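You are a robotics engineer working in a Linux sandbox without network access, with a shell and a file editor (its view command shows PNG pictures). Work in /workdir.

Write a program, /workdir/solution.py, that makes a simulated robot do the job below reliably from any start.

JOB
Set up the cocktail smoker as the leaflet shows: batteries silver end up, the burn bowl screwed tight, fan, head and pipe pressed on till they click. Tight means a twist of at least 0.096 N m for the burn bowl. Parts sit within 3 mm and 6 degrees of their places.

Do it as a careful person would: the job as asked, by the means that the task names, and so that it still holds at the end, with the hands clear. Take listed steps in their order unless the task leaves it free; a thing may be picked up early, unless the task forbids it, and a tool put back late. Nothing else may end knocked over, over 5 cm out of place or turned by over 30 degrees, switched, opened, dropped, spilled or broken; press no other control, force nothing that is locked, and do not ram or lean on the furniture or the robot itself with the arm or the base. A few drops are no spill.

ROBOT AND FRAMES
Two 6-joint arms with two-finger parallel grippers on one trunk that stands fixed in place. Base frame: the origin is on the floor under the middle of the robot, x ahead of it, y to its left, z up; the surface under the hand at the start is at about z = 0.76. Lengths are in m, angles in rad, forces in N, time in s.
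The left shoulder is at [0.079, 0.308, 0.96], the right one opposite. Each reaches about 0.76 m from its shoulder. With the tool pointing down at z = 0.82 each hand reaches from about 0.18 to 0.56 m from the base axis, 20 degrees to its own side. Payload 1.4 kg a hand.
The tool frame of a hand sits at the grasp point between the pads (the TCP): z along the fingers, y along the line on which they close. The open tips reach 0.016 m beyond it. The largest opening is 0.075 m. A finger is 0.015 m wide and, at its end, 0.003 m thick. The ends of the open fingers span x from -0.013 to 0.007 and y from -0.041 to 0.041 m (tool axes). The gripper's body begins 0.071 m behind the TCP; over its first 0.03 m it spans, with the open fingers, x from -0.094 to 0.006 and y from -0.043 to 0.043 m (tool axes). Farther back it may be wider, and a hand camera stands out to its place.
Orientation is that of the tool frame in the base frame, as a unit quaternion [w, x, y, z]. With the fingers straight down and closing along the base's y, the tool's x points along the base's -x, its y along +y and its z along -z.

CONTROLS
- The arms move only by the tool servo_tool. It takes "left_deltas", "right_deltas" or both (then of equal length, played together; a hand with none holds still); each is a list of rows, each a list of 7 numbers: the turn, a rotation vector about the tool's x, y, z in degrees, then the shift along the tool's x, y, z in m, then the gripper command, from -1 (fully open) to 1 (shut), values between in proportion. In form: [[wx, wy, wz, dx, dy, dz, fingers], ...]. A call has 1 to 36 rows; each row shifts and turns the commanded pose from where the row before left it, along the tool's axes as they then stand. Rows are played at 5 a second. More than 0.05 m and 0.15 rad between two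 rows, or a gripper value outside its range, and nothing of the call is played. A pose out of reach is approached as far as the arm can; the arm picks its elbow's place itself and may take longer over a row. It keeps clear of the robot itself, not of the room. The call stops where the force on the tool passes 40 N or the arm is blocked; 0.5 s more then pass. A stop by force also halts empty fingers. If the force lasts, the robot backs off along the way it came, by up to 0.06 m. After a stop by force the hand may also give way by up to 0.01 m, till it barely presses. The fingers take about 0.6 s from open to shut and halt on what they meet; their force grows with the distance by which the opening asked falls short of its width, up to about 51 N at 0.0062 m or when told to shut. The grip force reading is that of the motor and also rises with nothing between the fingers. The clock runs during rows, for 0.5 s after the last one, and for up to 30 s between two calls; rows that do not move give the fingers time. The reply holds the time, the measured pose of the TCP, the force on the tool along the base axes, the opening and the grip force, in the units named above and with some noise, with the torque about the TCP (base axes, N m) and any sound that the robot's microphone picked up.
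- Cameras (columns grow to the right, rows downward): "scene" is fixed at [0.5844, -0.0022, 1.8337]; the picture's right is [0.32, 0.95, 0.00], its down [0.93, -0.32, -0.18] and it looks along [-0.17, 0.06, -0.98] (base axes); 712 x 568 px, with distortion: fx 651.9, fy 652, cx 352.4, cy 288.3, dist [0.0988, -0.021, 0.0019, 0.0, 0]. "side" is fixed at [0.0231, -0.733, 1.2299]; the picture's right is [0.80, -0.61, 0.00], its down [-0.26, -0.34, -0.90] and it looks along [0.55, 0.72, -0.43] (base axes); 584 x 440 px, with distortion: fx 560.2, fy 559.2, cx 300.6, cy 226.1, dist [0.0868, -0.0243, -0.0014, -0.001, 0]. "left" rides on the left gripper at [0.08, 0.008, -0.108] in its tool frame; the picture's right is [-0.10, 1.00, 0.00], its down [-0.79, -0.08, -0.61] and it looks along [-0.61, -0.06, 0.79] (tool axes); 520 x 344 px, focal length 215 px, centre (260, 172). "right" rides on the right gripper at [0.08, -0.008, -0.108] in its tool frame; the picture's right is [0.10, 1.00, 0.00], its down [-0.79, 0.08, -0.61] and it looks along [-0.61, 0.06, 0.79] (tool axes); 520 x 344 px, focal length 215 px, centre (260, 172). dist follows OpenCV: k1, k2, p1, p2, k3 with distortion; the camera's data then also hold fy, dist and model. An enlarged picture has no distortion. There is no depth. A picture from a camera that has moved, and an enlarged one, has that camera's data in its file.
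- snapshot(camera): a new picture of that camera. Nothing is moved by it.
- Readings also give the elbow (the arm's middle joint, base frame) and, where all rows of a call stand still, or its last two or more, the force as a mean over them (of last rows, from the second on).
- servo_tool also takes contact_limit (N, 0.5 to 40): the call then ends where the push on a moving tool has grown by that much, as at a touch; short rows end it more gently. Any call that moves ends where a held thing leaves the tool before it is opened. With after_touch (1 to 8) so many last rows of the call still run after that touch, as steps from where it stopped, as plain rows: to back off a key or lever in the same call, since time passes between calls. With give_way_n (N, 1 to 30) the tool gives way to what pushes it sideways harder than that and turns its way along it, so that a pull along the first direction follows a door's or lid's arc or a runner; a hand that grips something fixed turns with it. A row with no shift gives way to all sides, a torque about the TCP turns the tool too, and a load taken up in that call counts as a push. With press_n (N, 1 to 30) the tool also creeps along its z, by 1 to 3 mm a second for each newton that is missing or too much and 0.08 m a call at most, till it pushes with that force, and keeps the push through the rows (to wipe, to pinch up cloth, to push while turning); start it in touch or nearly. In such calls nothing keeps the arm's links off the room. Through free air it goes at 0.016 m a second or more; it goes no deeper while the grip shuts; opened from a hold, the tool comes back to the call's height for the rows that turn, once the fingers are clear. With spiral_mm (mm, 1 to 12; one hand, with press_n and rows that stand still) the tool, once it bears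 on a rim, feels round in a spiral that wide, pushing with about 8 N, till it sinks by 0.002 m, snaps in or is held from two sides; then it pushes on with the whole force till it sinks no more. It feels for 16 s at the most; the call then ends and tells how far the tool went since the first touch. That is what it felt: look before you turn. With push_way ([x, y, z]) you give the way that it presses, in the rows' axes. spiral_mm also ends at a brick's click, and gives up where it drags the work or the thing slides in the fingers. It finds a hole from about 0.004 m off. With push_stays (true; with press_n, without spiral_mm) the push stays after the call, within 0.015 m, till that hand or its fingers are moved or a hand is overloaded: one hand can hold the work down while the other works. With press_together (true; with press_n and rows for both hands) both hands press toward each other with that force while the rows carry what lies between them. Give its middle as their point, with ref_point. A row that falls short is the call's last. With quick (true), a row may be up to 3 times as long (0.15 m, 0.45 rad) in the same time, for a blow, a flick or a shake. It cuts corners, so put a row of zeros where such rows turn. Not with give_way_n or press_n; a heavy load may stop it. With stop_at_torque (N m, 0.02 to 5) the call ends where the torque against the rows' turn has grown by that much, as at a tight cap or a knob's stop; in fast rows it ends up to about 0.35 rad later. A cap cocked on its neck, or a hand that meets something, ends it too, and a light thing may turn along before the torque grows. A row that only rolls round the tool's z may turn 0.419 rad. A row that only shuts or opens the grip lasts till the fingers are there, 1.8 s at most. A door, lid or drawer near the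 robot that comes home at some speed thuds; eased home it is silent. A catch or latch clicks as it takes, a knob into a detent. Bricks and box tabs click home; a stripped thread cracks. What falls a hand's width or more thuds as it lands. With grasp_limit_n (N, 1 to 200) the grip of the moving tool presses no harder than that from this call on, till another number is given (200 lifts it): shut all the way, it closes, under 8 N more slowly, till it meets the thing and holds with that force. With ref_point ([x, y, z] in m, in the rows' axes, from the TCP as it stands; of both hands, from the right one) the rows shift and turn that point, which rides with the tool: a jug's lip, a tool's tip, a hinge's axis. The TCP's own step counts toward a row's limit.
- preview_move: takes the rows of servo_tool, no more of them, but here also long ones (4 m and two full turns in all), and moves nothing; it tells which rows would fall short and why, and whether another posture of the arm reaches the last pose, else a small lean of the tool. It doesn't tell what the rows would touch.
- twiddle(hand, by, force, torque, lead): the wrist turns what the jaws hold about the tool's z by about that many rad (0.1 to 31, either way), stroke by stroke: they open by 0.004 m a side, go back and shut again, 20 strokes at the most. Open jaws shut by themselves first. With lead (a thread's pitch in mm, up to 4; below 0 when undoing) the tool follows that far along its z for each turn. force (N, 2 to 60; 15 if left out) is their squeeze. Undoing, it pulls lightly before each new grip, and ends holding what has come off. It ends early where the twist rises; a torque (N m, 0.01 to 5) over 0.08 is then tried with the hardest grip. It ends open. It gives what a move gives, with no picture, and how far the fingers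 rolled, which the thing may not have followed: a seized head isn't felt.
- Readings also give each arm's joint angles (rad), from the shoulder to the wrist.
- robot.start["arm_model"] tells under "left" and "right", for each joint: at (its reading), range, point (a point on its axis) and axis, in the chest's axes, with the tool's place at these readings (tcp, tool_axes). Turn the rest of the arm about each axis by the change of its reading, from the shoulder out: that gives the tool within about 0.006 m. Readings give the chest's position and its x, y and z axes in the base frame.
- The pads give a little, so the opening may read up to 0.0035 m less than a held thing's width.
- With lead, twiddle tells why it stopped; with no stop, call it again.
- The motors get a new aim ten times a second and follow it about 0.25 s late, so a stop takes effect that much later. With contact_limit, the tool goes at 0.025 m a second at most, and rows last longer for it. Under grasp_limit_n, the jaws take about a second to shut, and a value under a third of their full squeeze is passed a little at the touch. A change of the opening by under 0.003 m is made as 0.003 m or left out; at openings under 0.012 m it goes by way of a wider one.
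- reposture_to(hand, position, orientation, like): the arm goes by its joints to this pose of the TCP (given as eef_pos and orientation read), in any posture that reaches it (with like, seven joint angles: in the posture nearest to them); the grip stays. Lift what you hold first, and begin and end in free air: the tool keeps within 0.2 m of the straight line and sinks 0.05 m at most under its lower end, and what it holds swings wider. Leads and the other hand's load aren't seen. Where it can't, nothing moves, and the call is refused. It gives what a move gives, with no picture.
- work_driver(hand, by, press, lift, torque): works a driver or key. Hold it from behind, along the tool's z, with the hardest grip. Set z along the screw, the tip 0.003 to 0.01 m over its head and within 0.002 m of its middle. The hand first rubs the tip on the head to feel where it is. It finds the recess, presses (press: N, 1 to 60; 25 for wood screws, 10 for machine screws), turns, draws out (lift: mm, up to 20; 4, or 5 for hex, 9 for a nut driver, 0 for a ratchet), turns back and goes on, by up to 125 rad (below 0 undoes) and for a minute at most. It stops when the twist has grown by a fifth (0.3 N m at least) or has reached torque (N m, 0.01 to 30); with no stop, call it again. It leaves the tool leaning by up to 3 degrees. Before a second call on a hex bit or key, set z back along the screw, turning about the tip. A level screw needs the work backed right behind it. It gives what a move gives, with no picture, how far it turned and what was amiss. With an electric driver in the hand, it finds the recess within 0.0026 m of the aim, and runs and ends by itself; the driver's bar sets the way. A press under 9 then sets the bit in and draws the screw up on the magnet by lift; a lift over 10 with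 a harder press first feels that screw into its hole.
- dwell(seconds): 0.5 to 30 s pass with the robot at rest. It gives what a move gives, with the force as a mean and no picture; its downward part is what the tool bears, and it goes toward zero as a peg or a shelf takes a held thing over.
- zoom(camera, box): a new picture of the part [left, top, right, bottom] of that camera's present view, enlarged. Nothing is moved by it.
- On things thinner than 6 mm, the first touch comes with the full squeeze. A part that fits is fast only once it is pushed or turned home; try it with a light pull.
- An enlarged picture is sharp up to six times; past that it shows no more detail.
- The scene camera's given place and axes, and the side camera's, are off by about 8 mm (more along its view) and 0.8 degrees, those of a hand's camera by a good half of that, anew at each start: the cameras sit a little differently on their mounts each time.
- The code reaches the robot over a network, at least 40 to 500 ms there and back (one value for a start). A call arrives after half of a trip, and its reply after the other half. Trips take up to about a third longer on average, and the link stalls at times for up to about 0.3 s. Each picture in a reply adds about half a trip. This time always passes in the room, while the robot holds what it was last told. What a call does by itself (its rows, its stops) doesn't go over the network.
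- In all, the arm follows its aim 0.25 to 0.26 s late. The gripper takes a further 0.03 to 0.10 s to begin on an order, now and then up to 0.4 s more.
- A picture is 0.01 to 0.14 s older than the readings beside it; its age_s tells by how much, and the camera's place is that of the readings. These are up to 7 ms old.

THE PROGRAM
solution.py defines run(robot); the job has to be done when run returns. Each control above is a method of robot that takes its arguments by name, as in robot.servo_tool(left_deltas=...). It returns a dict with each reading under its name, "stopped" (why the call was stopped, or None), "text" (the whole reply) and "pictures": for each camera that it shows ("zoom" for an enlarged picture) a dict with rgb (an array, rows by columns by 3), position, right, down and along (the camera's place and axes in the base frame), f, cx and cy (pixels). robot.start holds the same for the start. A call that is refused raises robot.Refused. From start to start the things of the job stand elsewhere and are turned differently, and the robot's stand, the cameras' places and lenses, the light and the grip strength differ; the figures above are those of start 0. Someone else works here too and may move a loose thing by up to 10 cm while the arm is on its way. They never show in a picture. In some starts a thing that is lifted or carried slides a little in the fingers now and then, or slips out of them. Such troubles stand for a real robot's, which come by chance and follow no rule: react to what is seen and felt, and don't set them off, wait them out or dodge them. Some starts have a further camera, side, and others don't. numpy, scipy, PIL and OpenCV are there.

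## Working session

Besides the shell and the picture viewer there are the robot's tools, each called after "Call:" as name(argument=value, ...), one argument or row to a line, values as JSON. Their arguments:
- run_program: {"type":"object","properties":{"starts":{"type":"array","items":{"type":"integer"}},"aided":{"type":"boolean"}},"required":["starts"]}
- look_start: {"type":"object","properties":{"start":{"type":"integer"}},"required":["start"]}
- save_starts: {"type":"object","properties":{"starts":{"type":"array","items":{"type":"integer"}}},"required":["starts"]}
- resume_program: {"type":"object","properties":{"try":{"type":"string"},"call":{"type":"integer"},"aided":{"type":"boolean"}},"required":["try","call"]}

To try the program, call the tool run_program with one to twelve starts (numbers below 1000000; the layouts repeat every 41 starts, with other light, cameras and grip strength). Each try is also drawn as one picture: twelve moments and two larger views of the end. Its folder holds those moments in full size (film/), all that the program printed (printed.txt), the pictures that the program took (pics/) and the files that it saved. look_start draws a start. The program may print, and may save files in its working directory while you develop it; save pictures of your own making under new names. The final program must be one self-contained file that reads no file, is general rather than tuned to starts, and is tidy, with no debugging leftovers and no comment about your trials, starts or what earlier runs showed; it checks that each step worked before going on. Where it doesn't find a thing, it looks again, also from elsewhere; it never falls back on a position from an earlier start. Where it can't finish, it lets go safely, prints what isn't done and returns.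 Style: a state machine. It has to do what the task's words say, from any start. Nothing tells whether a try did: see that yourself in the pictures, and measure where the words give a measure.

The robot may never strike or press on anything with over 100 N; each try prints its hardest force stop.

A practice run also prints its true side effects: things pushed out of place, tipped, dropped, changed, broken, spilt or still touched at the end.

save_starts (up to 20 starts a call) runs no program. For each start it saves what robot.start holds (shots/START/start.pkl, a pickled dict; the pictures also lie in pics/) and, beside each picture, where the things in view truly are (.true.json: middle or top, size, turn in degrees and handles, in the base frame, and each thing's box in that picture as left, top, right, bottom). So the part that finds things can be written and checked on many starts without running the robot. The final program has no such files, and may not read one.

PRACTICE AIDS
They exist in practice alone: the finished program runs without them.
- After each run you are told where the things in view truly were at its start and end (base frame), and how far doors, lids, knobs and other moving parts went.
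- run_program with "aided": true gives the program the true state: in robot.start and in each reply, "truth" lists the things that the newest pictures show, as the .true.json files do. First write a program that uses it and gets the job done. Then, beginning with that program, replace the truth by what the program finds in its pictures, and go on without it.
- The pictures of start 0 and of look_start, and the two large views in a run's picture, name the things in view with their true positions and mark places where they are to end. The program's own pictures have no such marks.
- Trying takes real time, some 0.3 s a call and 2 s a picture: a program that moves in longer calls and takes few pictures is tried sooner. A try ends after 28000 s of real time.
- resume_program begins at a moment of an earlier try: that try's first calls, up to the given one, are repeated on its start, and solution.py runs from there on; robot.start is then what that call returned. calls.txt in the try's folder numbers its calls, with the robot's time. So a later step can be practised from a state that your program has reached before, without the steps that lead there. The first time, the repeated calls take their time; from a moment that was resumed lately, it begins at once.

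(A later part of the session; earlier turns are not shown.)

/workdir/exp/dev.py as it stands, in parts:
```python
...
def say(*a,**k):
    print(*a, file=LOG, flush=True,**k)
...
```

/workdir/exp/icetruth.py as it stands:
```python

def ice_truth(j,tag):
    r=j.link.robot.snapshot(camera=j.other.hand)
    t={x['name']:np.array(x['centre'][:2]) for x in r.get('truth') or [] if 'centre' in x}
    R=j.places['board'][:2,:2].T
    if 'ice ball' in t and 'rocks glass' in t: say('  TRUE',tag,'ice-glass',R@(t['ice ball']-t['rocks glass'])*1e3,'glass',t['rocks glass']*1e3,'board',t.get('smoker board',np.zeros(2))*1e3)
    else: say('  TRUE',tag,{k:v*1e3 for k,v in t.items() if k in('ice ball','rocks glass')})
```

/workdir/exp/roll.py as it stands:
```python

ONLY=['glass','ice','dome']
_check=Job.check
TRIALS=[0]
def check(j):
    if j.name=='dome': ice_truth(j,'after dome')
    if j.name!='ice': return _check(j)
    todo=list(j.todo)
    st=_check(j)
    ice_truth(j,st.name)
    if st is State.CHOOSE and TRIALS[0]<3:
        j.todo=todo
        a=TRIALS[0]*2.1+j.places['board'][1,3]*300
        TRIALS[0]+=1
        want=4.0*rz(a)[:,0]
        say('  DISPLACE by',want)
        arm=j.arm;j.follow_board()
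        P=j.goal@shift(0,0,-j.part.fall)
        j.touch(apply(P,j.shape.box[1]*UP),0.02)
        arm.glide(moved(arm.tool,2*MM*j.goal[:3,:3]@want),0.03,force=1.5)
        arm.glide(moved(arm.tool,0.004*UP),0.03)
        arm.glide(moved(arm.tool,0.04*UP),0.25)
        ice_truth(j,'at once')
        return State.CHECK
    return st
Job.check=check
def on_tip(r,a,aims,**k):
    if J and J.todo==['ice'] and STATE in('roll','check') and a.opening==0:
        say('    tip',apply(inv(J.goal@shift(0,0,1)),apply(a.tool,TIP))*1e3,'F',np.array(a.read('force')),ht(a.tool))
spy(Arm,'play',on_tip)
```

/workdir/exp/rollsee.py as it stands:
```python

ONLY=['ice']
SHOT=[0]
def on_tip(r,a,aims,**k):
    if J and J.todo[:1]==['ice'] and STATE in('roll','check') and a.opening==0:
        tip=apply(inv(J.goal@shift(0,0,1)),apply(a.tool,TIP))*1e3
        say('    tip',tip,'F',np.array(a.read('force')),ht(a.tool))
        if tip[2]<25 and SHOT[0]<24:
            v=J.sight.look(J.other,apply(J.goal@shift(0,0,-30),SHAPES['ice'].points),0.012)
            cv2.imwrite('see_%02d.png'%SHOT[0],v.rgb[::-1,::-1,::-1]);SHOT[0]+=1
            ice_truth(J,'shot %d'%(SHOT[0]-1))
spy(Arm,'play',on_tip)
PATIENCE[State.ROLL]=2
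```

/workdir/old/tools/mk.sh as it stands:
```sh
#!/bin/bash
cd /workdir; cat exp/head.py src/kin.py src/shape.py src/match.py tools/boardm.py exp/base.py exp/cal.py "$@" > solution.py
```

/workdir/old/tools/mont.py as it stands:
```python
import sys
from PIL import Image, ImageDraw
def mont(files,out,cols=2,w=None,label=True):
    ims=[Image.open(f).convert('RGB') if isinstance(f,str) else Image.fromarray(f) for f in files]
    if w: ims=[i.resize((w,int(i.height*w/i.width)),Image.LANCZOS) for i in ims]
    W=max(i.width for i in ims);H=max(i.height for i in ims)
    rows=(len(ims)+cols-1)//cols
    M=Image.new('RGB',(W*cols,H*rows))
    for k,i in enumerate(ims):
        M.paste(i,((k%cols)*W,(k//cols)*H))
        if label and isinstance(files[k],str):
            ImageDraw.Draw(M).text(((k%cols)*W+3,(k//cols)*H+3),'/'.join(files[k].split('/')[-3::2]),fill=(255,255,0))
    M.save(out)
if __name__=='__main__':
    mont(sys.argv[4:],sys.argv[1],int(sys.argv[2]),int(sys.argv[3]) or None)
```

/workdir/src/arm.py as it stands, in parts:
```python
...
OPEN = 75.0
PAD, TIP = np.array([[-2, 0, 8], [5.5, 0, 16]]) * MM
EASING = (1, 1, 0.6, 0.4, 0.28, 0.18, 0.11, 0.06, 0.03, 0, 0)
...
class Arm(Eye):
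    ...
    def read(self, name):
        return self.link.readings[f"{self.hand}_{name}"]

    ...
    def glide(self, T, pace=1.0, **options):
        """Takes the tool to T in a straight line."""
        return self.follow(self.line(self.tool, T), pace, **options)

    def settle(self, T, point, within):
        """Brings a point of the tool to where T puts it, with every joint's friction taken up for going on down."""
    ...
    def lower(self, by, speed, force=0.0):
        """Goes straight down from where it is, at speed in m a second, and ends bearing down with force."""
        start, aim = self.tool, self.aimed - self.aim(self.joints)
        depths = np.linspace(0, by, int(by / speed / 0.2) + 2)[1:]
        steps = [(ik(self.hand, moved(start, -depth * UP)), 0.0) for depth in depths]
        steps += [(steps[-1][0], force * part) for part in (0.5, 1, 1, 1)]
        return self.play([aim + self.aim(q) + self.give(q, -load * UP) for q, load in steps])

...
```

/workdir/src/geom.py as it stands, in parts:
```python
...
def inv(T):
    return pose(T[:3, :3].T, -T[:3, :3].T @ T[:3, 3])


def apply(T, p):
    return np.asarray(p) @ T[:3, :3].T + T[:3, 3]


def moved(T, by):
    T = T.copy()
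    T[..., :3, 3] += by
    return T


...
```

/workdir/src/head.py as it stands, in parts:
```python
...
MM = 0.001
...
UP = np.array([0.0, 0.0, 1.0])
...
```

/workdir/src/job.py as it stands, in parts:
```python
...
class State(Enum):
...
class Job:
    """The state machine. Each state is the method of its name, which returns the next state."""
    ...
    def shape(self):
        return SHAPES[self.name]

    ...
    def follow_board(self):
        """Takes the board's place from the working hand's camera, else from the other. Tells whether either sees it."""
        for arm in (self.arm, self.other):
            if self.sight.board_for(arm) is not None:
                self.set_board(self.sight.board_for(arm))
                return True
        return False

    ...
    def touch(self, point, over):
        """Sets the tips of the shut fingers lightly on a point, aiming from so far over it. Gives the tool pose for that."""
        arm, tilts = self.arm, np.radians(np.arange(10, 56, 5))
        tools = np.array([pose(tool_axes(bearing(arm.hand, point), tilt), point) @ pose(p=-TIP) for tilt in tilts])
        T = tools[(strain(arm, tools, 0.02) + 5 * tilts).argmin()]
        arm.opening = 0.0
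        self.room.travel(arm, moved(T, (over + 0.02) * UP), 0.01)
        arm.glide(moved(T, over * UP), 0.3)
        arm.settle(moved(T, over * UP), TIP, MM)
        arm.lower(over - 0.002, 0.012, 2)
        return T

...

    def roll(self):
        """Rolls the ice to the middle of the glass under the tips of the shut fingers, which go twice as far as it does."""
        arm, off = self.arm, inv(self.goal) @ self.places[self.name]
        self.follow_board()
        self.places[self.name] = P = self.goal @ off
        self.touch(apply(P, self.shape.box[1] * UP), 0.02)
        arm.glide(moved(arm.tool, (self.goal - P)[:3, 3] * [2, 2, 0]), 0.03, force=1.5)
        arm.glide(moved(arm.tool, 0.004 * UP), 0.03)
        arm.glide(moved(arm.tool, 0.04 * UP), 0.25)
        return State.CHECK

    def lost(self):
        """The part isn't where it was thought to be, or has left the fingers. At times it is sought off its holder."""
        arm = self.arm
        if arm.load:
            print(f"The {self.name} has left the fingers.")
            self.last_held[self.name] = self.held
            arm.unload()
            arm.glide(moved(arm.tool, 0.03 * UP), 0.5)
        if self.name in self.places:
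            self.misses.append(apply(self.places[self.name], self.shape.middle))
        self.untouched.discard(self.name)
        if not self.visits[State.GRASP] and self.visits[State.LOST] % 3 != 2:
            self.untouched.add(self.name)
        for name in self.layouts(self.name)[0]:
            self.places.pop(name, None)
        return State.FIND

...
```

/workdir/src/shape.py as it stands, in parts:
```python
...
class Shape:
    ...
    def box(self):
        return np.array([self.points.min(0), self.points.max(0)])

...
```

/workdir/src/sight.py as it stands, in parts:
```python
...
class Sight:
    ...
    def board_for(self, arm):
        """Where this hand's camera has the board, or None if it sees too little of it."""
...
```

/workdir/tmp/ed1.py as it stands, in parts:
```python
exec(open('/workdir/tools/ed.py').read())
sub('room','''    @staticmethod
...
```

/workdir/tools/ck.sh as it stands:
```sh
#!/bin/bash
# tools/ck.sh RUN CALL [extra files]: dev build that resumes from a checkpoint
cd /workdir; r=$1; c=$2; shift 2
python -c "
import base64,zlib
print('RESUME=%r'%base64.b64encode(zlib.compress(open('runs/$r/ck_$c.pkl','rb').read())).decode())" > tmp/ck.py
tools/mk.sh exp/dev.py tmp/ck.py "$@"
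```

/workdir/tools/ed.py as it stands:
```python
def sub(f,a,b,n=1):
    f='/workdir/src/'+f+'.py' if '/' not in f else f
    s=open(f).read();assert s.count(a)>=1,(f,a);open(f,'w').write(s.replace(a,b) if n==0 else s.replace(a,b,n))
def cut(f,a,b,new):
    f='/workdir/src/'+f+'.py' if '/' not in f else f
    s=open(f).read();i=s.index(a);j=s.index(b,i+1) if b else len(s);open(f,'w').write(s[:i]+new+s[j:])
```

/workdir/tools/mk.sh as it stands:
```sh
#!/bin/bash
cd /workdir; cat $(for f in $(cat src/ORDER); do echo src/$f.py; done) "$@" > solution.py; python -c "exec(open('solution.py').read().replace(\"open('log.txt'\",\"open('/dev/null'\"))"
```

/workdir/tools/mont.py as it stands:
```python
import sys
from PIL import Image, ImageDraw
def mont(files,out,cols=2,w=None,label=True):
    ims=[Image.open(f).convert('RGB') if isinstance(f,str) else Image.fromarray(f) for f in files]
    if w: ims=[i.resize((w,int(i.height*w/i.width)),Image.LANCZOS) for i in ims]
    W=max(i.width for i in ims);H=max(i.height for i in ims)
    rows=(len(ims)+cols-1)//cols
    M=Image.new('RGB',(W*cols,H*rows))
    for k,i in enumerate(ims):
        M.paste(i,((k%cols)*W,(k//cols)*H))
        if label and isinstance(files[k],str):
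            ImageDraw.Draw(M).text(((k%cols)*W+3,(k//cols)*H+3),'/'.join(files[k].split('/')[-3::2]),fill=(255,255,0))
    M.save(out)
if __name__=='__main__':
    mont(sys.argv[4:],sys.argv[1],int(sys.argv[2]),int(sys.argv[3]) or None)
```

```bash
cd /workdir && cut -c1-150 runs/059_start137/log.txt; python tools/mont.py tmp/see.png 4 480 runs/059_start137/see_*.png
```

```text
== check ['ice'] t 318.1 real 489 call 219
  grip (75.0,) 74.9 0.1
  locate ice 0.74 96 moved [-0.6 0.2 -0.1 deg | -0.8 -4.3 -0.0 mm] goal [-0.6 0.2 -0.1 deg | -0.8 -4.3 -39.0 mm] 2
== roll ['ice'] t 319.9 real 500 call 228
  set board [555.18  46.08 762.91] -89.3
    tip [-0.02 -3.05 45.43] F [ 1.9 -1.4  0.9] (-22 25)
    tip [ 0.84 -5.82 19.15] F [ 1.6 -0.6  1. ] (-22 25)
  TRUE shot 0 ice-glass [-1.05 -3.99] glass [554.  96.] board [553.  34.]
    tip [ 0.2  -5.68 19.57] F [-2.7  1.5  0.8] (-22 25)
  TRUE shot 1 ice-glass [-1.05 -3.99] glass [554.  96.] board [553.  34.]
    tip [ 0.16 -4.32 21.3 ] F [-0.2  0.3  1.7] (-21 25)
  TRUE shot 2 ice-glass [-1.05 -3.99] glass [554.  96.] board [553.  34.]
    tip [-0.9  -5.1  19.41] F [-2.2  0.4  0.1] (-21 25)
  TRUE shot 3 ice-glass [-1.05 -3.99] glass [554.  96.] board [553.  34.]
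  settle True [-0.98  0.1  -0.27]
    tip [-0.05 -3.43  2.34] F [-0.9 -0.2  2.5] (-21 25)
  TRUE shot 4 ice-glass [-1.05 -3.99] glass [554.  96.] board [553.  34.]
    tip [ 0.41  5.27 -0.17] F [-2.1  1.1 -0.6] (-21 25)
  TRUE shot 5 ice-glass [-1.05 -3.99] glass [554.  96.] board [553.  34.]
    tip [0.92 8.72 7.55] F [ 1.9 -0.5 -1. ] (-21 26)
  TRUE shot 6 ice-glass [-1.05 -3.99] glass [554.  96.] board [553.  34.]
    tip [ 1.37 10.85 47.24] F [-0.4 -0.1 -1.4] (-21 26)
== check ['ice'] t 353.8 real 549 call 251
  grip (75.0,) 75.1 0.0
  locate ice 0.75 96 moved [-1.4 -0.7 -0.8 deg | -0.6 -4.8 -0.1 mm] goal [-1.4 -0.7 -0.8 deg | -0.6 -4.8 -39.1 mm] 2
== give_up ['ice'] t 355.6 real 560 call 260
== finish ['ice'] t 355.6 real 560 call 260
peak MB 110 cpu 2.11010915
end
  glass[0.0 0.0 0.0 deg | -62.0 0.0 18.6 mm]
  board
  [555.18  46.08 760.  ]
```

View /workdir/tmp/see.png

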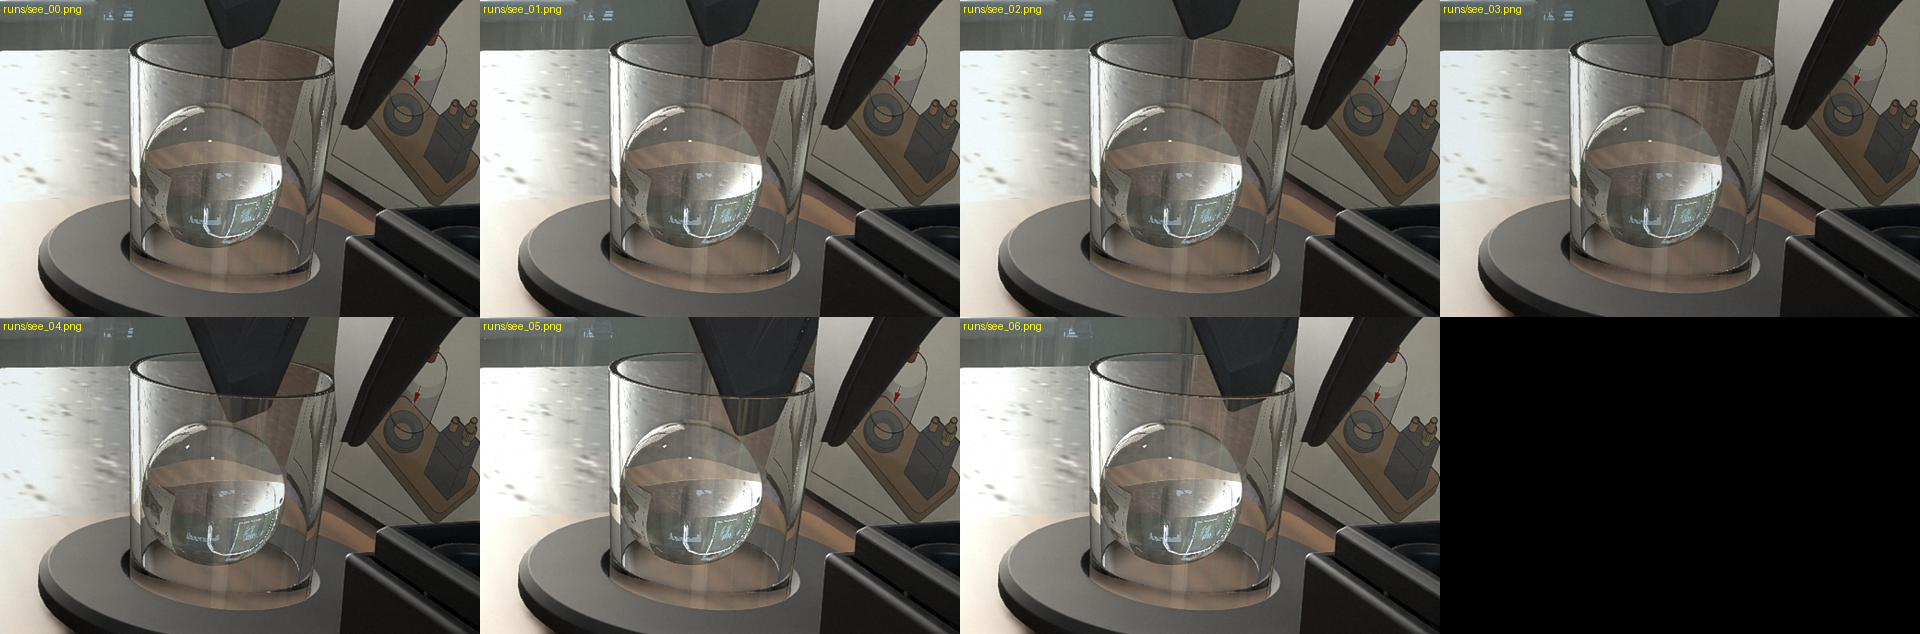

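```bash
cd /workdir && python - <<'E'
exec(open('tools/ed.py').read())
sub('arm','[[-2, 0, 8], [5.5, 0, 16]]','[[-2, 0, 8], [4.5, 0, 16]]')
sub('job','''        arm.settle(moved(T, over * UP), TIP, MM)
        arm.lower(over - 0.002, 0.012, 2)
''','''        arm.settle(moved(T, over * UP), TIP, 2 * MM)
        if self.sight.board_for(arm) is not None:
            T = moved(T, apply(self.sight.board_for(arm) @ inv(self.places["board"]), point) - point)
        arm.settle(moved(T, over * UP), TIP, MM)
        arm.lower(over - 0.002, 0.012, 2)
''')
cut('job','    def roll(self):','    def lost(self):','''    def roll(self):
        """Rolls the ice to the middle of the glass under the tips of the shut fingers, which go twice as far as it does.

        They skid if they get far ahead of its top, so they start behind it, and farther behind each time.
        """
        arm, rest = self.arm, inv(self.goal) @ self.places[self.name]
        self.follow_board()
        self.places[self.name] = P = self.goal @ rest
        way = (self.goal - P)[:3, 3] * [1, 1, 0]
        self.touch(apply(P, self.shape.box[1] * UP) - way * (0.2 + 0.3 * self.visits[State.ROLL]), 0.02)
        arm.glide(moved(arm.tool, 2 * way), 0.03, force=1.5)
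        arm.glide(moved(arm.tool, 0.004 * UP), 0.03)
        arm.glide(moved(arm.tool, 0.04 * UP), 0.25)
        return State.CHECK

''')
E
sed -i 's/PATIENCE\[State.ROLL\]=2/PATIENCE[State.ROLL]=3\n_res=resumed\ndef resumed(r):\n    j,s=_res(r);j.visits[State.ROLL]=0;return j,s/; s/if tip\[2\]<25/if tip[2]<12/' exp/rollsee.py; tools/ck.sh 058_start137 219 exp/icetruth.py exp/rollsee.py
```

```text
(no output)
```

Call:
resume_program(
  try="058_start137",
  call=219,
  aided=true,
)

```text
start 137: the program ran to its end; ended at 376 s after 39 calls; force stops 0; side effects: none; picture: runs/060_start137/film.png
truly, at the start (base frame, m): battery middle [0.525, -0.215, 0.799], turned -94.0 degrees; battery middle [0.522, -0.267, 0.799], turned -94.0 degrees; oak pellet middle [0.518, -0.319, 0.789], turned -94.0 degrees; rocks glass middle [0.418, 0.211, 0.792], turned -120.0 degrees; ice ball middle [0.438, 0.337, 0.783], turned -66.0 degrees; smoke dome middle [0.573, 0.257, 0.825], turned -95.0 degrees; fan wheel middle [0.372, -0.063, 0.767], turned -95.0 degrees; smoker head middle [0.422, -0.287, 0.782], turned -113.0 degrees; burn bowl middle [0.413, -0.377, 0.773], turned -110.0 degrees; smoke pipe middle [0.638, -0.295, 0.815], turned 100.0 degrees; smoker board middle [0.553, 0.034, 0.806], turned -91.0 degrees; shot glass middle [0.041, -0.818, 0.95], turned 179.0 degrees; ice mould middle [0.438, 0.337, 0.765], turned -66.0 degrees; top left island unit drawer middle [-0.013, -0.735, 0.783], slid to 0.0 (shut 0.0, open 0.475); hibiscus bottle middle [0.539, -0.693, 0.793], turned 2.0 degrees; parts holder middle [0.522, -0.267, 0.774], turned -94.0 degrees
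truly, at the end (base frame, m): battery middle [0.525, -0.215, 0.799], turned -94.0 degrees; battery middle [0.522, -0.267, 0.799], turned -94.0 degrees; oak pellet middle [0.518, -0.319, 0.789], turned -94.0 degrees; rocks glass middle [0.554, 0.096, 0.812], turned -138.0 degrees; ice ball middle [0.554, 0.096, 0.81], turned -99.0 degrees; smoke dome middle [0.573, 0.257, 0.825], turned -95.0 degrees; fan wheel middle [0.372, -0.063, 0.767], turned -95.0 degrees; smoker head middle [0.422, -0.287, 0.782], turned -113.0 degrees; burn bowl middle [0.413, -0.377, 0.773], turned -110.0 degrees; smoke pipe middle [0.638, -0.295, 0.815], turned 100.0 degrees; saucer middle [0.226, -0.811, 0.93], turned 179.0 degrees; ice mould middle [0.438, 0.337, 0.765], turned -66.0 degrees; shot glass middle [0.041, -0.818, 0.95], turned 179.0 degrees
truly, parts that move: top left island unit drawer slides from 0 (shut) to 475 (open) mm: 0 at the start, 0 to 0 on the way, 0 at the end
The smoker is set up.
```

```bash
cd /workdir && cut -c1-150 runs/060_start137/log.txt; python tools/mont.py tmp/see.png 3 520 runs/060_start137/see_*.png; sed -i "s/J.todo==\['ice'\]/J.todo[:1]==['ice']/; s/TRIALS\[0\]<3/TRIALS[0]<4/; s/TRIALS\[0\]\*2.1/TRIALS[0]*1.57/" exp/roll.py; sed -i 's/j.touch(apply(P,j.shape.box\[1\]\*UP),0.02)/j.touch(apply(P,j.shape.box[1]*UP-0.5*MM*want),0.02)/; s/want=4.0/want=4.5/' exp/roll.py; tools/mk.sh exp/dev.py exp/icetruth.py exp/roll.py
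```

```text
== check ['ice'] t 318.1 real 2 call 219
  grip (75.0,) 74.9 0.1
  locate ice 0.72 96 moved [-0.1 0.1 0.6 deg | -0.8 -4.2 -0.0 mm] goal [-0.1 0.1 0.6 deg | -0.8 -4.2 -39.0 mm] 2
== roll ['ice'] t 319.9 real 14 call 228
  set board [555.15  46.09 762.97] -89.3
    tip [-0.52 -6.49 42.48] F [ 3.3 -1.   0.3] (-22 25)
    tip [-1.38 -5.66 22.63] F [ 2.  -1.5  0.8] (-22 25)
    tip [-1.77 -7.62 19.37] F [-1.5  0.5  0.1] (-22 25)
  settle True [-1.39  0.62 -0.33]
    tip [-2.6  -7.55 17.67] F [ 1.4 -0.5 -0.6] (-22 25)
    tip [-4.56 -7.84 20.24] F [-1.8  0.  -0.1] (-21 25)
    tip [-3.13 -5.63 22.57] F [ 0.7 -1.7 -1.2] (-21 25)
    tip [-3.55 -7.72 23.04] F [-2.7  1.6  0.8] (-21 25)
    tip [-4.25 -5.63 22.85] F [-1.2  1.   0.4] (-21 25)
  settle True [1.1  0.83 1.44]
    tip [-3.97 -5.86  3.06] F [-1.3  0.6  2.4] (-21 25)
  TRUE shot 0 ice-glass [-1.05 -3.99] glass [554.  96.] board [553.  34.]
    tip [-1.89  1.65  3.35] F [-3.   1.7  0.1] (-21 25)
  TRUE shot 1 ice-glass [0. 0.] glass [554.  96.] board [553.  34.]
    tip [-0.58  4.73 12.57] F [ 0.8 -0.1 -0.7] (-22 25)
    tip [-0.37  6.27 55.87] F [ 0.  -0.7 -0.6] (-22 26)
== check ['ice'] t 360.0 real 68 call 247
  grip (75.0,) 75.1 0.1
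  locate ice 0.76 96 moved [0.0 0.0 -0.0 deg | 0.0 -0.3 -0.1 mm] goal [0.0 0.0 -0.0 deg | 0.0 -0.3 -39.1 mm] 2
== finish [] t 361.8 real 80 call 256
peak MB 111 cpu 1.92791246
end
  glass[0.0 0.0 0.0 deg | -62.0 0.0 18.6 mm]
  ice[0.0 0.0 0.0 deg | -62.0 0.0 28.1 mm]
  board
  [555.15  46.09 760.  ]
```

View /workdir/tmp/see.png

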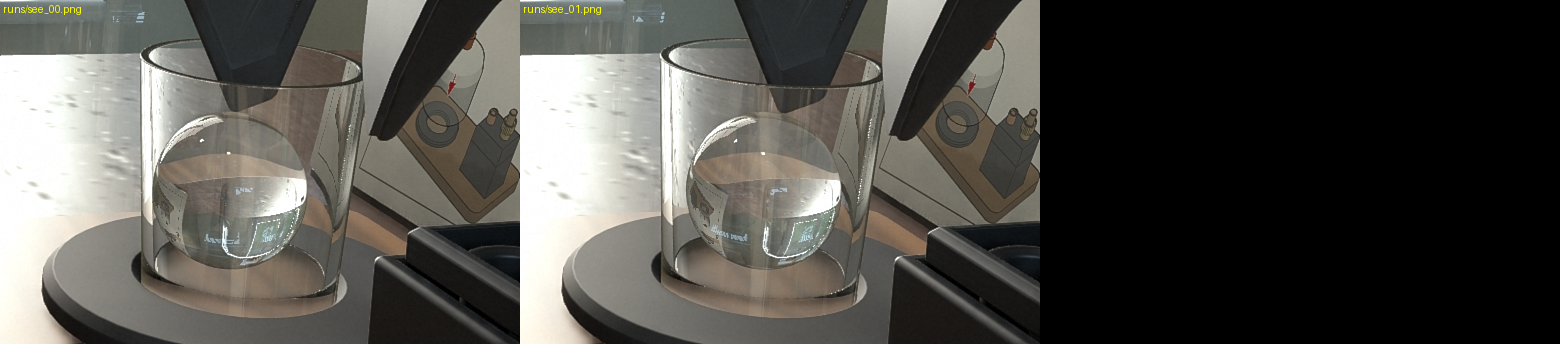

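```bash
cd /workdir && cat > exp/pokes.py <<'E'

_main=main
def main(robot):
    global ONLY
    t=robot.start['truth'];t=t['things'] if isinstance(t,dict) else t
    fan=[round(v*1e3) for x in t if x['name']=='fan wheel' for v in x['centre'][:2]]
    if fan in([369,-131],[451,-134],[384,-90]):
        ONLY=['first battery','second battery','fan','head']
        Job.press=lambda j:State.RELEASE
    say('mode',fan,ONLY)
    _main(robot)
E
tools/mk.sh exp/dev.py exp/icetruth.py exp/roll.py exp/pokes.py
```

```text
(no output)
```

Call:
run_program(
  starts=[137,143,134,31,36,30,149,109,62,141,138],
  aided=true,
)

```text
start 137: the program ran to its end; ended at 567 s after 409 calls; force stops 0; side effects: none; picture: runs/061_start137/film.png
truly, at the start (base frame, m): battery middle [0.525, -0.215, 0.799], turned -94.0 degrees; battery middle [0.522, -0.267, 0.799], turned -94.0 degrees; oak pellet middle [0.518, -0.319, 0.789], turned -94.0 degrees; rocks glass middle [0.418, 0.211, 0.792], turned -120.0 degrees; ice ball middle [0.438, 0.337, 0.783], turned -66.0 degrees; smoke dome middle [0.573, 0.257, 0.825], turned -95.0 degrees; fan wheel middle [0.372, -0.063, 0.767], turned -95.0 degrees; smoker head middle [0.422, -0.287, 0.782], turned -113.0 degrees; burn bowl middle [0.413, -0.377, 0.773], turned -110.0 degrees; smoke pipe middle [0.638, -0.295, 0.815], turned 100.0 degrees; smoker board middle [0.553, 0.034, 0.806], turned -91.0 degrees; shot glass middle [0.041, -0.818, 0.95], turned 179.0 degrees; ice mould middle [0.438, 0.337, 0.765], turned -66.0 degrees; top left island unit drawer middle [-0.013, -0.735, 0.783], slid to 0.0 (shut 0.0, open 0.475); hibiscus bottle middle [0.539, -0.693, 0.793], turned 2.0 degrees; parts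 holder middle [0.522, -0.267, 0.774], turned -94.0 degrees
truly, at the end (base frame, m): battery middle [0.525, -0.215, 0.799], turned -94.0 degrees; battery middle [0.522, -0.267, 0.799], turned -94.0 degrees; oak pellet middle [0.518, -0.319, 0.789], turned -94.0 degrees; rocks glass middle [0.554, 0.096, 0.812], turned -136.0 degrees; ice ball middle [0.554, 0.095, 0.81], turned -93.0 degrees; smoke dome middle [0.554, 0.097, 0.845], turned -115.0 degrees; fan wheel middle [0.372, -0.063, 0.767], turned -95.0 degrees; smoker head middle [0.422, -0.287, 0.782], turned -113.0 degrees; burn bowl middle [0.413, -0.377, 0.773], turned -110.0 degrees; smoke pipe middle [0.638, -0.295, 0.815], turned 100.0 degrees; saucer middle [0.226, -0.811, 0.93], turned 179.0 degrees; ice mould middle [0.438, 0.337, 0.765], turned -66.0 degrees; shot glass middle [0.041, -0.818, 0.95], turned 179.0 degrees
truly, parts that move: top left island unit drawer slides from 0 (shut) to 475 (open) mm: 0 at the start, 0 to 0 on the way, 0 at the end
The smoker is set up.

start 143: the program ran to its end; ended at 505 s after 410 calls; force stops 0; side effects: none; picture: runs/061_start143/film.png
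truly, at the start (base frame, m): battery middle [0.548, -0.221, 0.799], turned -91.0 degrees; battery middle [0.547, -0.273, 0.799], turned -91.0 degrees; oak pellet middle [0.546, -0.325, 0.789], turned -91.0 degrees; rocks glass middle [0.536, 0.226, 0.792], turned -123.0 degrees; ice ball middle [0.406, 0.202, 0.783], turned -67.0 degrees; smoke dome middle [0.673, 0.308, 0.825], turned -90.0 degrees; fan wheel middle [0.4, -0.2, 0.767], turned -110.0 degrees; smoker head middle [0.38, -0.308, 0.782], turned -108.0 degrees; burn bowl middle [0.46, -0.387, 0.773], turned -131.0 degrees; smoke pipe middle [0.648, -0.357, 0.815], turned 98.0 degrees; ice mould middle [0.406, 0.202, 0.765], turned -67.0 degrees; smoker board middle [0.547, -0.006, 0.806], turned -95.0 degrees; parts holder middle [0.547, -0.273, 0.774], turned -91.0 degrees
truly, at the end (base frame, m): battery middle [0.548, -0.221, 0.799], turned -91.0 degrees; battery middle [0.547, -0.273, 0.799], turned -91.0 degrees; oak pellet middle [0.546, -0.325, 0.789], turned -91.0 degrees; rocks glass middle [0.552, 0.056, 0.812], turned -147.0 degrees; ice ball middle [0.553, 0.055, 0.81], turned -78.0 degrees; smoke dome middle [0.551, 0.056, 0.845], turned -113.0 degrees; fan wheel middle [0.4, -0.2, 0.767], turned -110.0 degrees; smoker head middle [0.38, -0.308, 0.782], turned -108.0 degrees; burn bowl middle [0.46, -0.387, 0.773], turned -131.0 degrees; smoke pipe middle [0.648, -0.357, 0.815], turned 98.0 degrees; saucer middle [0.161, -0.826, 0.93], turned 175.0 degrees; ice mould middle [0.406, 0.202, 0.765], turned -67.0 degrees
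The smoker is set up.

start 134: the program ran to its end; ended at 520 s after 469 calls; force stops 0; side effects: none; picture: runs/061_start134/film.png
truly, at the start (base frame, m): battery middle [0.498, -0.197, 0.799], turned -85.0 degrees; battery middle [0.503, -0.249, 0.799], turned -85.0 degrees; oak pellet middle [0.507, -0.3, 0.789], turned -85.0 degrees; rocks glass middle [0.4, 0.227, 0.792], turned -105.0 degrees; ice ball middle [0.483, 0.261, 0.783], turned -110.0 degrees; smoke dome middle [0.62, 0.326, 0.825], turned -109.0 degrees; fan wheel middle [0.364, -0.112, 0.767], turned -121.0 degrees; smoker head middle [0.386, -0.298, 0.782], turned -87.0 degrees; burn bowl middle [0.439, -0.376, 0.773], turned -100.0 degrees; smoke pipe middle [0.616, -0.338, 0.815], turned 77.0 degrees; parts holder middle [0.503, -0.249, 0.774], turned -85.0 degrees; smoker board middle [0.531, 0.011, 0.806], turned -94.0 degrees; parts holder middle [0.616, -0.339, 0.791], turned -103.0 degrees; ice mould middle [0.483, 0.261, 0.765], turned -110.0 degrees; leaflet middle [0.691, -0.007, 0.905], turned -94.0 degrees
truly, at the end (base frame, m): battery middle [0.498, -0.197, 0.799], turned -85.0 degrees; battery middle [0.503, -0.249, 0.799], turned -85.0 degrees; oak pellet middle [0.507, -0.3, 0.789], turned -85.0 degrees; rocks glass middle [0.535, 0.073, 0.812], turned -130.0 degrees; ice ball middle [0.536, 0.073, 0.81], turned -127.0 degrees; smoke dome middle [0.535, 0.073, 0.845], turned -131.0 degrees; fan wheel middle [0.364, -0.112, 0.767], turned -121.0 degrees; smoker head middle [0.386, -0.298, 0.782], turned -87.0 degrees; burn bowl middle [0.439, -0.376, 0.773], turned -100.0 degrees; smoke pipe middle [0.616, -0.338, 0.815], turned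 77.0 degrees; saucer middle [0.158, -0.815, 0.93], turned 176.0 degrees
The dome has left the fingers.
The smoker is set up.

start 31: the program ran to its end; ended at 653 s after 476 calls; force stops 0; side effects: none; picture: runs/061_start31/film.png
truly, at the start (base frame, m): battery middle [0.532, -0.268, 0.799], turned -90.0 degrees; battery middle [0.532, -0.32, 0.799], turned -90.0 degrees; oak pellet middle [0.531, -0.372, 0.789], turned -90.0 degrees; rocks glass middle [0.499, 0.233, 0.792], turned -88.0 degrees; ice ball middle [0.606, 0.174, 0.783], turned -99.0 degrees; smoke dome middle [0.66, 0.281, 0.825], turned -70.0 degrees; fan wheel middle [0.393, -0.149, 0.767], turned -60.0 degrees; smoker head middle [0.425, -0.35, 0.782], turned -111.0 degrees; burn bowl middle [0.348, -0.267, 0.773], turned -100.0 degrees; smoke pipe middle [0.685, -0.364, 0.815], turned 48.0 degrees; parts holder middle [0.532, -0.32, 0.774], turned -90.0 degrees; smoker board middle [0.554, -0.02, 0.806], turned -96.0 degrees; ice mould middle [0.606, 0.174, 0.765], turned -99.0 degrees
truly, at the end (base frame, m): battery middle [0.532, -0.268, 0.799], turned -90.0 degrees; battery middle [0.532, -0.32, 0.799], turned -90.0 degrees; oak pellet middle [0.531, -0.372, 0.789], turned -90.0 degrees; rocks glass middle [0.561, 0.042, 0.812], turned -114.0 degrees; ice ball middle [0.561, 0.041, 0.81], turned -115.0 degrees; smoke dome middle [0.56, 0.041, 0.845], turned -98.0 degrees; fan wheel middle [0.393, -0.149, 0.767], turned -60.0 degrees; smoker head middle [0.425, -0.35, 0.782], turned -111.0 degrees; burn bowl middle [0.348, -0.267, 0.773], turned -100.0 degrees; smoke pipe middle [0.685, -0.364, 0.815], turned 48.0 degrees; saucer middle [0.147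, -0.83, 0.93], turned 174.0 degrees
The smoker is set up.

start 36: the program ran to its end; ended at 586 s after 470 calls; force stops 0; side effects: none; picture: runs/061_start36/film.png
truly, at the start (base frame, m): battery middle [0.564, -0.24, 0.799], turned -115.0 degrees; battery middle [0.542, -0.287, 0.799], turned -115.0 degrees; oak pellet middle [0.52, -0.334, 0.789], turned -115.0 degrees; rocks glass middle [0.491, 0.166, 0.792], turned -62.0 degrees; ice ball middle [0.519, 0.273, 0.783], turned -132.0 degrees; smoke dome middle [0.647, 0.274, 0.825], turned -104.0 degrees; fan wheel middle [0.429, -0.194, 0.767], turned -104.0 degrees; smoker head middle [0.373, -0.302, 0.782], turned -113.0 degrees; burn bowl middle [0.451, -0.432, 0.773], turned -127.0 degrees; smoke pipe middle [0.641, -0.394, 0.815], turned 82.0 degrees; parts holder middle [0.542, -0.287, 0.774], turned -115.0 degrees; smoker board middle [0.553, -0.037, 0.806], turned -96.0 degrees; parts holder middle [0.64, -0.394, 0.791], turned -98.0 degrees; ice mould middle [0.519, 0.273, 0.765], turned -132.0 degrees; leaflet middle [0.722, -0.065, 0.905], turned -99.0 degrees
truly, at the end (base frame, m): battery middle [0.564, -0.24, 0.799], turned -115.0 degrees; battery middle [0.542, -0.287, 0.799], turned -115.0 degrees; oak pellet middle [0.52, -0.334, 0.789], turned -115.0 degrees; rocks glass middle [0.559, 0.025, 0.812], turned -69.0 degrees; ice ball middle [0.561, 0.024, 0.81], turned -165.0 degrees; smoke dome middle [0.559, 0.024, 0.845], turned -131.0 degrees; fan wheel middle [0.429, -0.194, 0.767], turned -104.0 degrees; smoker head middle [0.373, -0.302, 0.782], turned -113.0 degrees; burn bowl middle [0.451, -0.432, 0.773], turned -127.0 degrees; smoke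 pipe middle [0.641, -0.394, 0.815], turned 82.0 degrees
The smoker is set up.

start 30: the program ran to its end; ended at 617 s after 451 calls; force stops 0; side effects: none; picture: runs/061_start30/film.png
truly, at the start (base frame, m): battery middle [0.524, -0.068, 0.799], turned -82.0 degrees; battery middle [0.531, -0.119, 0.799], turned -82.0 degrees; oak pellet middle [0.538, -0.171, 0.789], turned -82.0 degrees; rocks glass middle [0.36, 0.307, 0.792], turned -95.0 degrees; ice ball middle [0.43, 0.348, 0.783], turned -86.0 degrees; smoke dome middle [0.539, 0.42, 0.825], turned -109.0 degrees; fan wheel middle [0.453, -0.089, 0.767], turned -104.0 degrees; smoker head middle [0.404, -0.197, 0.782], turned -88.0 degrees; burn bowl middle [0.395, -0.299, 0.773], turned -84.0 degrees; smoke pipe middle [0.709, -0.202, 0.815], turned 111.0 degrees; saucer middle [0.304, -0.765, 0.93], turned -174.0 degrees; smoker board middle [0.523, 0.115, 0.806], turned -84.0 degrees; top left island unit drawer middle [0.058, -0.72, 0.783], slid to 0.0 (shut 0.0, open 0.475); ice mould middle [0.43, 0.348, 0.765], turned -86.0 degrees; parts holder middle [0.531, -0.119, 0.774], turned -82.0 degrees; hibiscus bottle middle [0.601, -0.609, 0.793], turned 9.0 degrees
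truly, at the end (base frame, m): battery middle [0.524, -0.068, 0.799], turned -82.0 degrees; battery middle [0.531, -0.119, 0.799], turned -82.0 degrees; oak pellet middle [0.538, -0.171, 0.789], turned -82.0 degrees; rocks glass middle [0.515, 0.176, 0.812], turned -115.0 degrees; ice ball middle [0.516, 0.176, 0.81], turned -109.0 degrees; smoke dome middle [0.515, 0.176, 0.845], turned -123.0 degrees; fan wheel middle [0.453, -0.089, 0.767], turned -104.0 degrees; smoker head middle [0.404, -0.197, 0.782], turned -88.0 degrees; burn bowl middle [0.395, -0.299, 0.773], turned -84.0 degrees; smoke pipe middle [0.709, -0.202, 0.815], turned 111.0 degrees; saucer middle [0.304, -0.765, 0.93], turned -174.0 degrees; shot glass middle [0.122, -0.796, 0.95], turned -174.0 degrees; ice mould middle [0.43, 0.348, 0.765], turned -86.0 degrees; top left island unit drawer middle [0.058, -0.72, 0.783], slid to 0.0 (shut 0.0, open 0.475)
truly, parts that move: top left island unit drawer slides from 0 (shut) to 475 (open) mm: 0 at the start, 0 to 0 on the way, 0 at the end
The smoker is set up.

start 149: the program ran to its end; ended at 501 s after 419 calls; force stops 0; side effects: none; picture: runs/061_start149/film.png
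truly, at the start (base frame, m): battery middle [0.531, -0.145, 0.799], turned -67.0 degrees; battery middle [0.552, -0.193, 0.799], turned -67.0 degrees; oak pellet middle [0.572, -0.241, 0.789], turned -67.0 degrees; rocks glass middle [0.512, 0.274, 0.792], turned -91.0 degrees; ice ball middle [0.398, 0.276, 0.783], turned -102.0 degrees; smoke dome middle [0.548, 0.404, 0.825], turned -106.0 degrees; fan wheel middle [0.354, -0.046, 0.767], turned -84.0 degrees; smoker head middle [0.425, -0.244, 0.782], turned -86.0 degrees; burn bowl middle [0.426, -0.339, 0.773], turned -58.0 degrees; smoke pipe middle [0.688, -0.252, 0.815], turned 96.0 degrees; smoker board middle [0.522, 0.078, 0.806], turned -86.0 degrees; ice mould middle [0.398, 0.276, 0.765], turned -102.0 degrees; parts holder middle [0.552, -0.193, 0.774], turned -67.0 degrees; leaflet middle [0.697, 0.091, 0.905], turned -86.0 degrees; parts holder middle [0.688, -0.253, 0.791], turned -84.0 degrees
truly, at the end (base frame, m): battery middle [0.531, -0.145, 0.799], turned -67.0 degrees; battery middle [0.552, -0.193, 0.799], turned -67.0 degrees; oak pellet middle [0.572, -0.241, 0.789], turned -67.0 degrees; rocks glass middle [0.517, 0.14, 0.812], turned -108.0 degrees; ice ball middle [0.516, 0.14, 0.81], turned -107.0 degrees; smoke dome middle [0.516, 0.139, 0.845], turned -123.0 degrees; fan wheel middle [0.354, -0.046, 0.767], turned -84.0 degrees; smoker head middle [0.425, -0.244, 0.782], turned -86.0 degrees; burn bowl middle [0.426, -0.339, 0.773], turned -58.0 degrees; smoke pipe middle [0.688, -0.252, 0.815], turned 96.0 degrees; saucer middle [0.271, -0.794, 0.93], turned -176.0 degrees; ice mould middle [0.398, 0.276, 0.765], turned -102.0 degrees; shot glass middle [0.087, -0.817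, 0.95], turned -176.0 degrees
The smoker is set up.

start 109: the program ran to its end; ended at 487 s after 413 calls; force stops 0; side effects: none; picture: runs/061_start109/film.png
truly, at the start (base frame, m): battery middle [0.561, -0.228, 0.799], turned -109.0 degrees; battery middle [0.544, -0.277, 0.799], turned -109.0 degrees; oak pellet middle [0.528, -0.327, 0.789], turned -109.0 degrees; rocks glass middle [0.443, 0.166, 0.792], turned -134.0 degrees; ice ball middle [0.46, 0.256, 0.783], turned -125.0 degrees; smoke dome middle [0.622, 0.31, 0.825], turned -72.0 degrees; fan wheel middle [0.394, -0.089, 0.767], turned -77.0 degrees; smoker head middle [0.408, -0.271, 0.782], turned -104.0 degrees; burn bowl middle [0.401, -0.39, 0.773], turned -111.0 degrees; smoke pipe middle [0.691, -0.364, 0.815], turned 69.0 degrees; saucer middle [0.137, -0.81, 0.93], turned 173.0 degrees; smoker board middle [0.551, -0.004, 0.806], turned -97.0 degrees; ice mould middle [0.46, 0.256, 0.765], turned -125.0 degrees; hibiscus bottle middle [0.462, -0.726, 0.793], turned -4.0 degrees; top left island unit drawer middle [-0.092, -0.709, 0.783], slid to 0.0 (shut 0.0, open 0.475)
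truly, at the end (base frame, m): battery middle [0.561, -0.228, 0.799], turned -109.0 degrees; battery middle [0.544, -0.277, 0.799], turned -109.0 degrees; oak pellet middle [0.528, -0.327, 0.789], turned -109.0 degrees; rocks glass middle [0.558, 0.058, 0.812], turned -141.0 degrees; ice ball middle [0.559, 0.057, 0.81], turned -143.0 degrees; smoke dome middle [0.558, 0.058, 0.845], turned -99.0 degrees; fan wheel middle [0.394, -0.089, 0.767], turned -77.0 degrees; smoker head middle [0.408, -0.271, 0.782], turned -104.0 degrees; burn bowl middle [0.401, -0.39, 0.773], turned -111.0 degrees; smoke pipe middle [0.691, -0.364, 0.815], turned 69.0 degrees; saucer middle [0.137, -0.81, 0.93], turned 173.0 degrees
truly, parts that move: top left island unit drawer slides from 0 (shut) to 475 (open) mm: 0 at the start, 0 to 0 on the way, 0 at the end
The smoker is set up.

start 62: the program ran to its end; ended at 522 s after 332 calls; force stops 0; side effects: none; picture: runs/061_start62/film.png
truly, at the start (base frame, m): battery middle [0.52, -0.195, 0.799], turned -74.0 degrees; battery middle [0.534, -0.245, 0.799], turned -74.0 degrees; oak pellet middle [0.548, -0.295, 0.789], turned -74.0 degrees; rocks glass middle [0.388, 0.165, 0.792], turned -119.0 degrees; ice ball middle [0.411, 0.332, 0.783], turned -55.0 degrees; smoke dome middle [0.639, 0.389, 0.825], turned -93.0 degrees; fan wheel middle [0.369, -0.131, 0.767], turned -84.0 degrees; smoker head middle [0.435, -0.226, 0.782], turned -68.0 degrees; burn bowl middle [0.452, -0.332, 0.773], turned -92.0 degrees; smoke pipe middle [0.636, -0.249, 0.815], turned 84.0 degrees; parts holder middle [0.534, -0.245, 0.774], turned -74.0 degrees; smoker board middle [0.53, 0.079, 0.806], turned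 -86.0 degrees; ice mould middle [0.411, 0.332, 0.765], turned -55.0 degrees; parts holder middle [0.636, -0.25, 0.791], turned -96.0 degrees
truly, at the end (base frame, m): battery middle [0.545, 0.017, 0.829], turned -48.0 degrees; battery middle [0.525, 0.016, 0.829], turned -56.0 degrees; oak pellet middle [0.547, -0.294, 0.789], turned -74.0 degrees; rocks glass middle [0.388, 0.165, 0.792], turned -119.0 degrees; ice ball middle [0.411, 0.332, 0.783], turned -55.0 degrees; smoke dome middle [0.639, 0.389, 0.825], turned -93.0 degrees; fan wheel middle [0.537, -0.015, 0.849], turned -99.0 degrees; smoker head middle [0.536, -0.003, 0.856], turned -86.0 degrees; burn bowl middle [0.452, -0.332, 0.773], turned -92.0 degrees; smoke pipe middle [0.636, -0.249, 0.815], turned 84.0 degrees; saucer middle [0.274, -0.79, 0.93], turned -176.0 degrees; ice mould middle [0.411, 0.332, 0.765], turned -55.0 degrees; shot glass middle [0.09, -0.813, 0.95], turned -176.0 degrees
The smoker is set up.

start 141: the program ran to its end; ended at 528 s after 338 calls; force stops 0; side effects: none; picture: runs/061_start141/film.png
truly, at the start (base frame, m): battery middle [0.528, -0.202, 0.799], turned -91.0 degrees; battery middle [0.527, -0.254, 0.799], turned -91.0 degrees; oak pellet middle [0.526, -0.306, 0.789], turned -91.0 degrees; rocks glass middle [0.425, 0.272, 0.792], turned -69.0 degrees; ice ball middle [0.538, 0.237, 0.783], turned -54.0 degrees; smoke dome middle [0.584, 0.362, 0.825], turned -83.0 degrees; fan wheel middle [0.451, -0.134, 0.767], turned -103.0 degrees; smoker head middle [0.438, -0.286, 0.782], turned -120.0 degrees; burn bowl middle [0.352, -0.275, 0.773], turned -99.0 degrees; smoke pipe middle [0.627, -0.298, 0.815], turned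 80.0 degrees; parts holder middle [0.527, -0.254, 0.774], turned -91.0 degrees; smoker board middle [0.521, 0.042, 0.806], turned -89.0 degrees; parts holder middle [0.627, -0.298, 0.791], turned -100.0 degrees; ice mould middle [0.538, 0.237, 0.765], turned -54.0 degrees; leaflet middle [0.699, 0.048, 0.905], turned -88.0 degrees
truly, at the end (base frame, m): battery middle [0.533, -0.02, 0.829], turned -49.0 degrees; battery middle [0.512, -0.021, 0.829], turned -63.0 degrees; oak pellet middle [0.526, -0.307, 0.789], turned -91.0 degrees; rocks glass middle [0.425, 0.272, 0.792], turned -69.0 degrees; ice ball middle [0.538, 0.237, 0.783], turned -54.0 degrees; smoke dome middle [0.584, 0.362, 0.825], turned -83.0 degrees; fan wheel middle [0.523, -0.052, 0.849], turned -106.0 degrees; smoker head middle [0.523, -0.04, 0.856], turned -89.0 degrees; burn bowl middle [0.352, -0.275, 0.773], turned -99.0 degrees; smoke pipe middle [0.627, -0.298, 0.815], turned 80.0 degrees; saucer middle [0.225, -0.814, 0.93], turned -179.0 degrees; shot glass middle [0.04, -0.828, 0.95], turned -179.0 degrees
The smoker is set up.

start 138: the program ran to its end; ended at 439 s after 351 calls; force stops 0; side effects: none; picture: runs/061_start138/film.png
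truly, at the start (base frame, m): battery middle [0.507, -0.185, 0.799], turned -77.0 degrees; battery middle [0.518, -0.235, 0.799], turned -77.0 degrees; oak pellet middle [0.53, -0.286, 0.789], turned -77.0 degrees; rocks glass middle [0.522, 0.201, 0.792], turned -100.0 degrees; ice ball middle [0.438, 0.371, 0.783], turned -80.0 degrees; smoke dome middle [0.681, 0.311, 0.825], turned -64.0 degrees; fan wheel middle [0.384, -0.09, 0.767], turned -82.0 degrees; smoker head middle [0.362, -0.288, 0.782], turned -126.0 degrees; burn bowl middle [0.351, -0.375, 0.773], turned -115.0 degrees; smoke pipe middle [0.691, -0.336, 0.815], turned 96.0 degrees; parts holder middle [0.518, -0.235, 0.774], turned -77.0 degrees; smoker board middle [0.518, 0.015, 0.806], turned -94.0 degrees; parts holder middle [0.691, -0.337, 0.791], turned -84.0 degrees; leaflet middle [0.681, -0.005, 0.905], turned -95.0 degrees; ice mould middle [0.438, 0.371, 0.765], turned -80.0 degrees
truly, at the end (base frame, m): battery middle [0.523, -0.049, 0.829], turned -54.0 degrees; battery middle [0.503, -0.048, 0.829], turned -74.0 degrees; oak pellet middle [0.529, -0.286, 0.789], turned -77.0 degrees; rocks glass middle [0.522, 0.201, 0.792], turned -100.0 degrees; ice ball middle [0.438, 0.371, 0.783], turned -80.0 degrees; smoke dome middle [0.681, 0.311, 0.825], turned -64.0 degrees; fan wheel middle [0.511, -0.079, 0.849], turned -72.0 degrees; smoker head middle [0.512, -0.067, 0.856], turned -95.0 degrees; burn bowl middle [0.351, -0.375, 0.773], turned -115.0 degrees; smoke pipe middle [0.691, -0.336, 0.815], turned 96.0 degrees; ice mould middle [0.438, 0.371, 0.765], turned -80.0 degrees; saucer middle [0.144, -0.811, 0.93], turned 176.0 degrees
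The smoker is set up.
```

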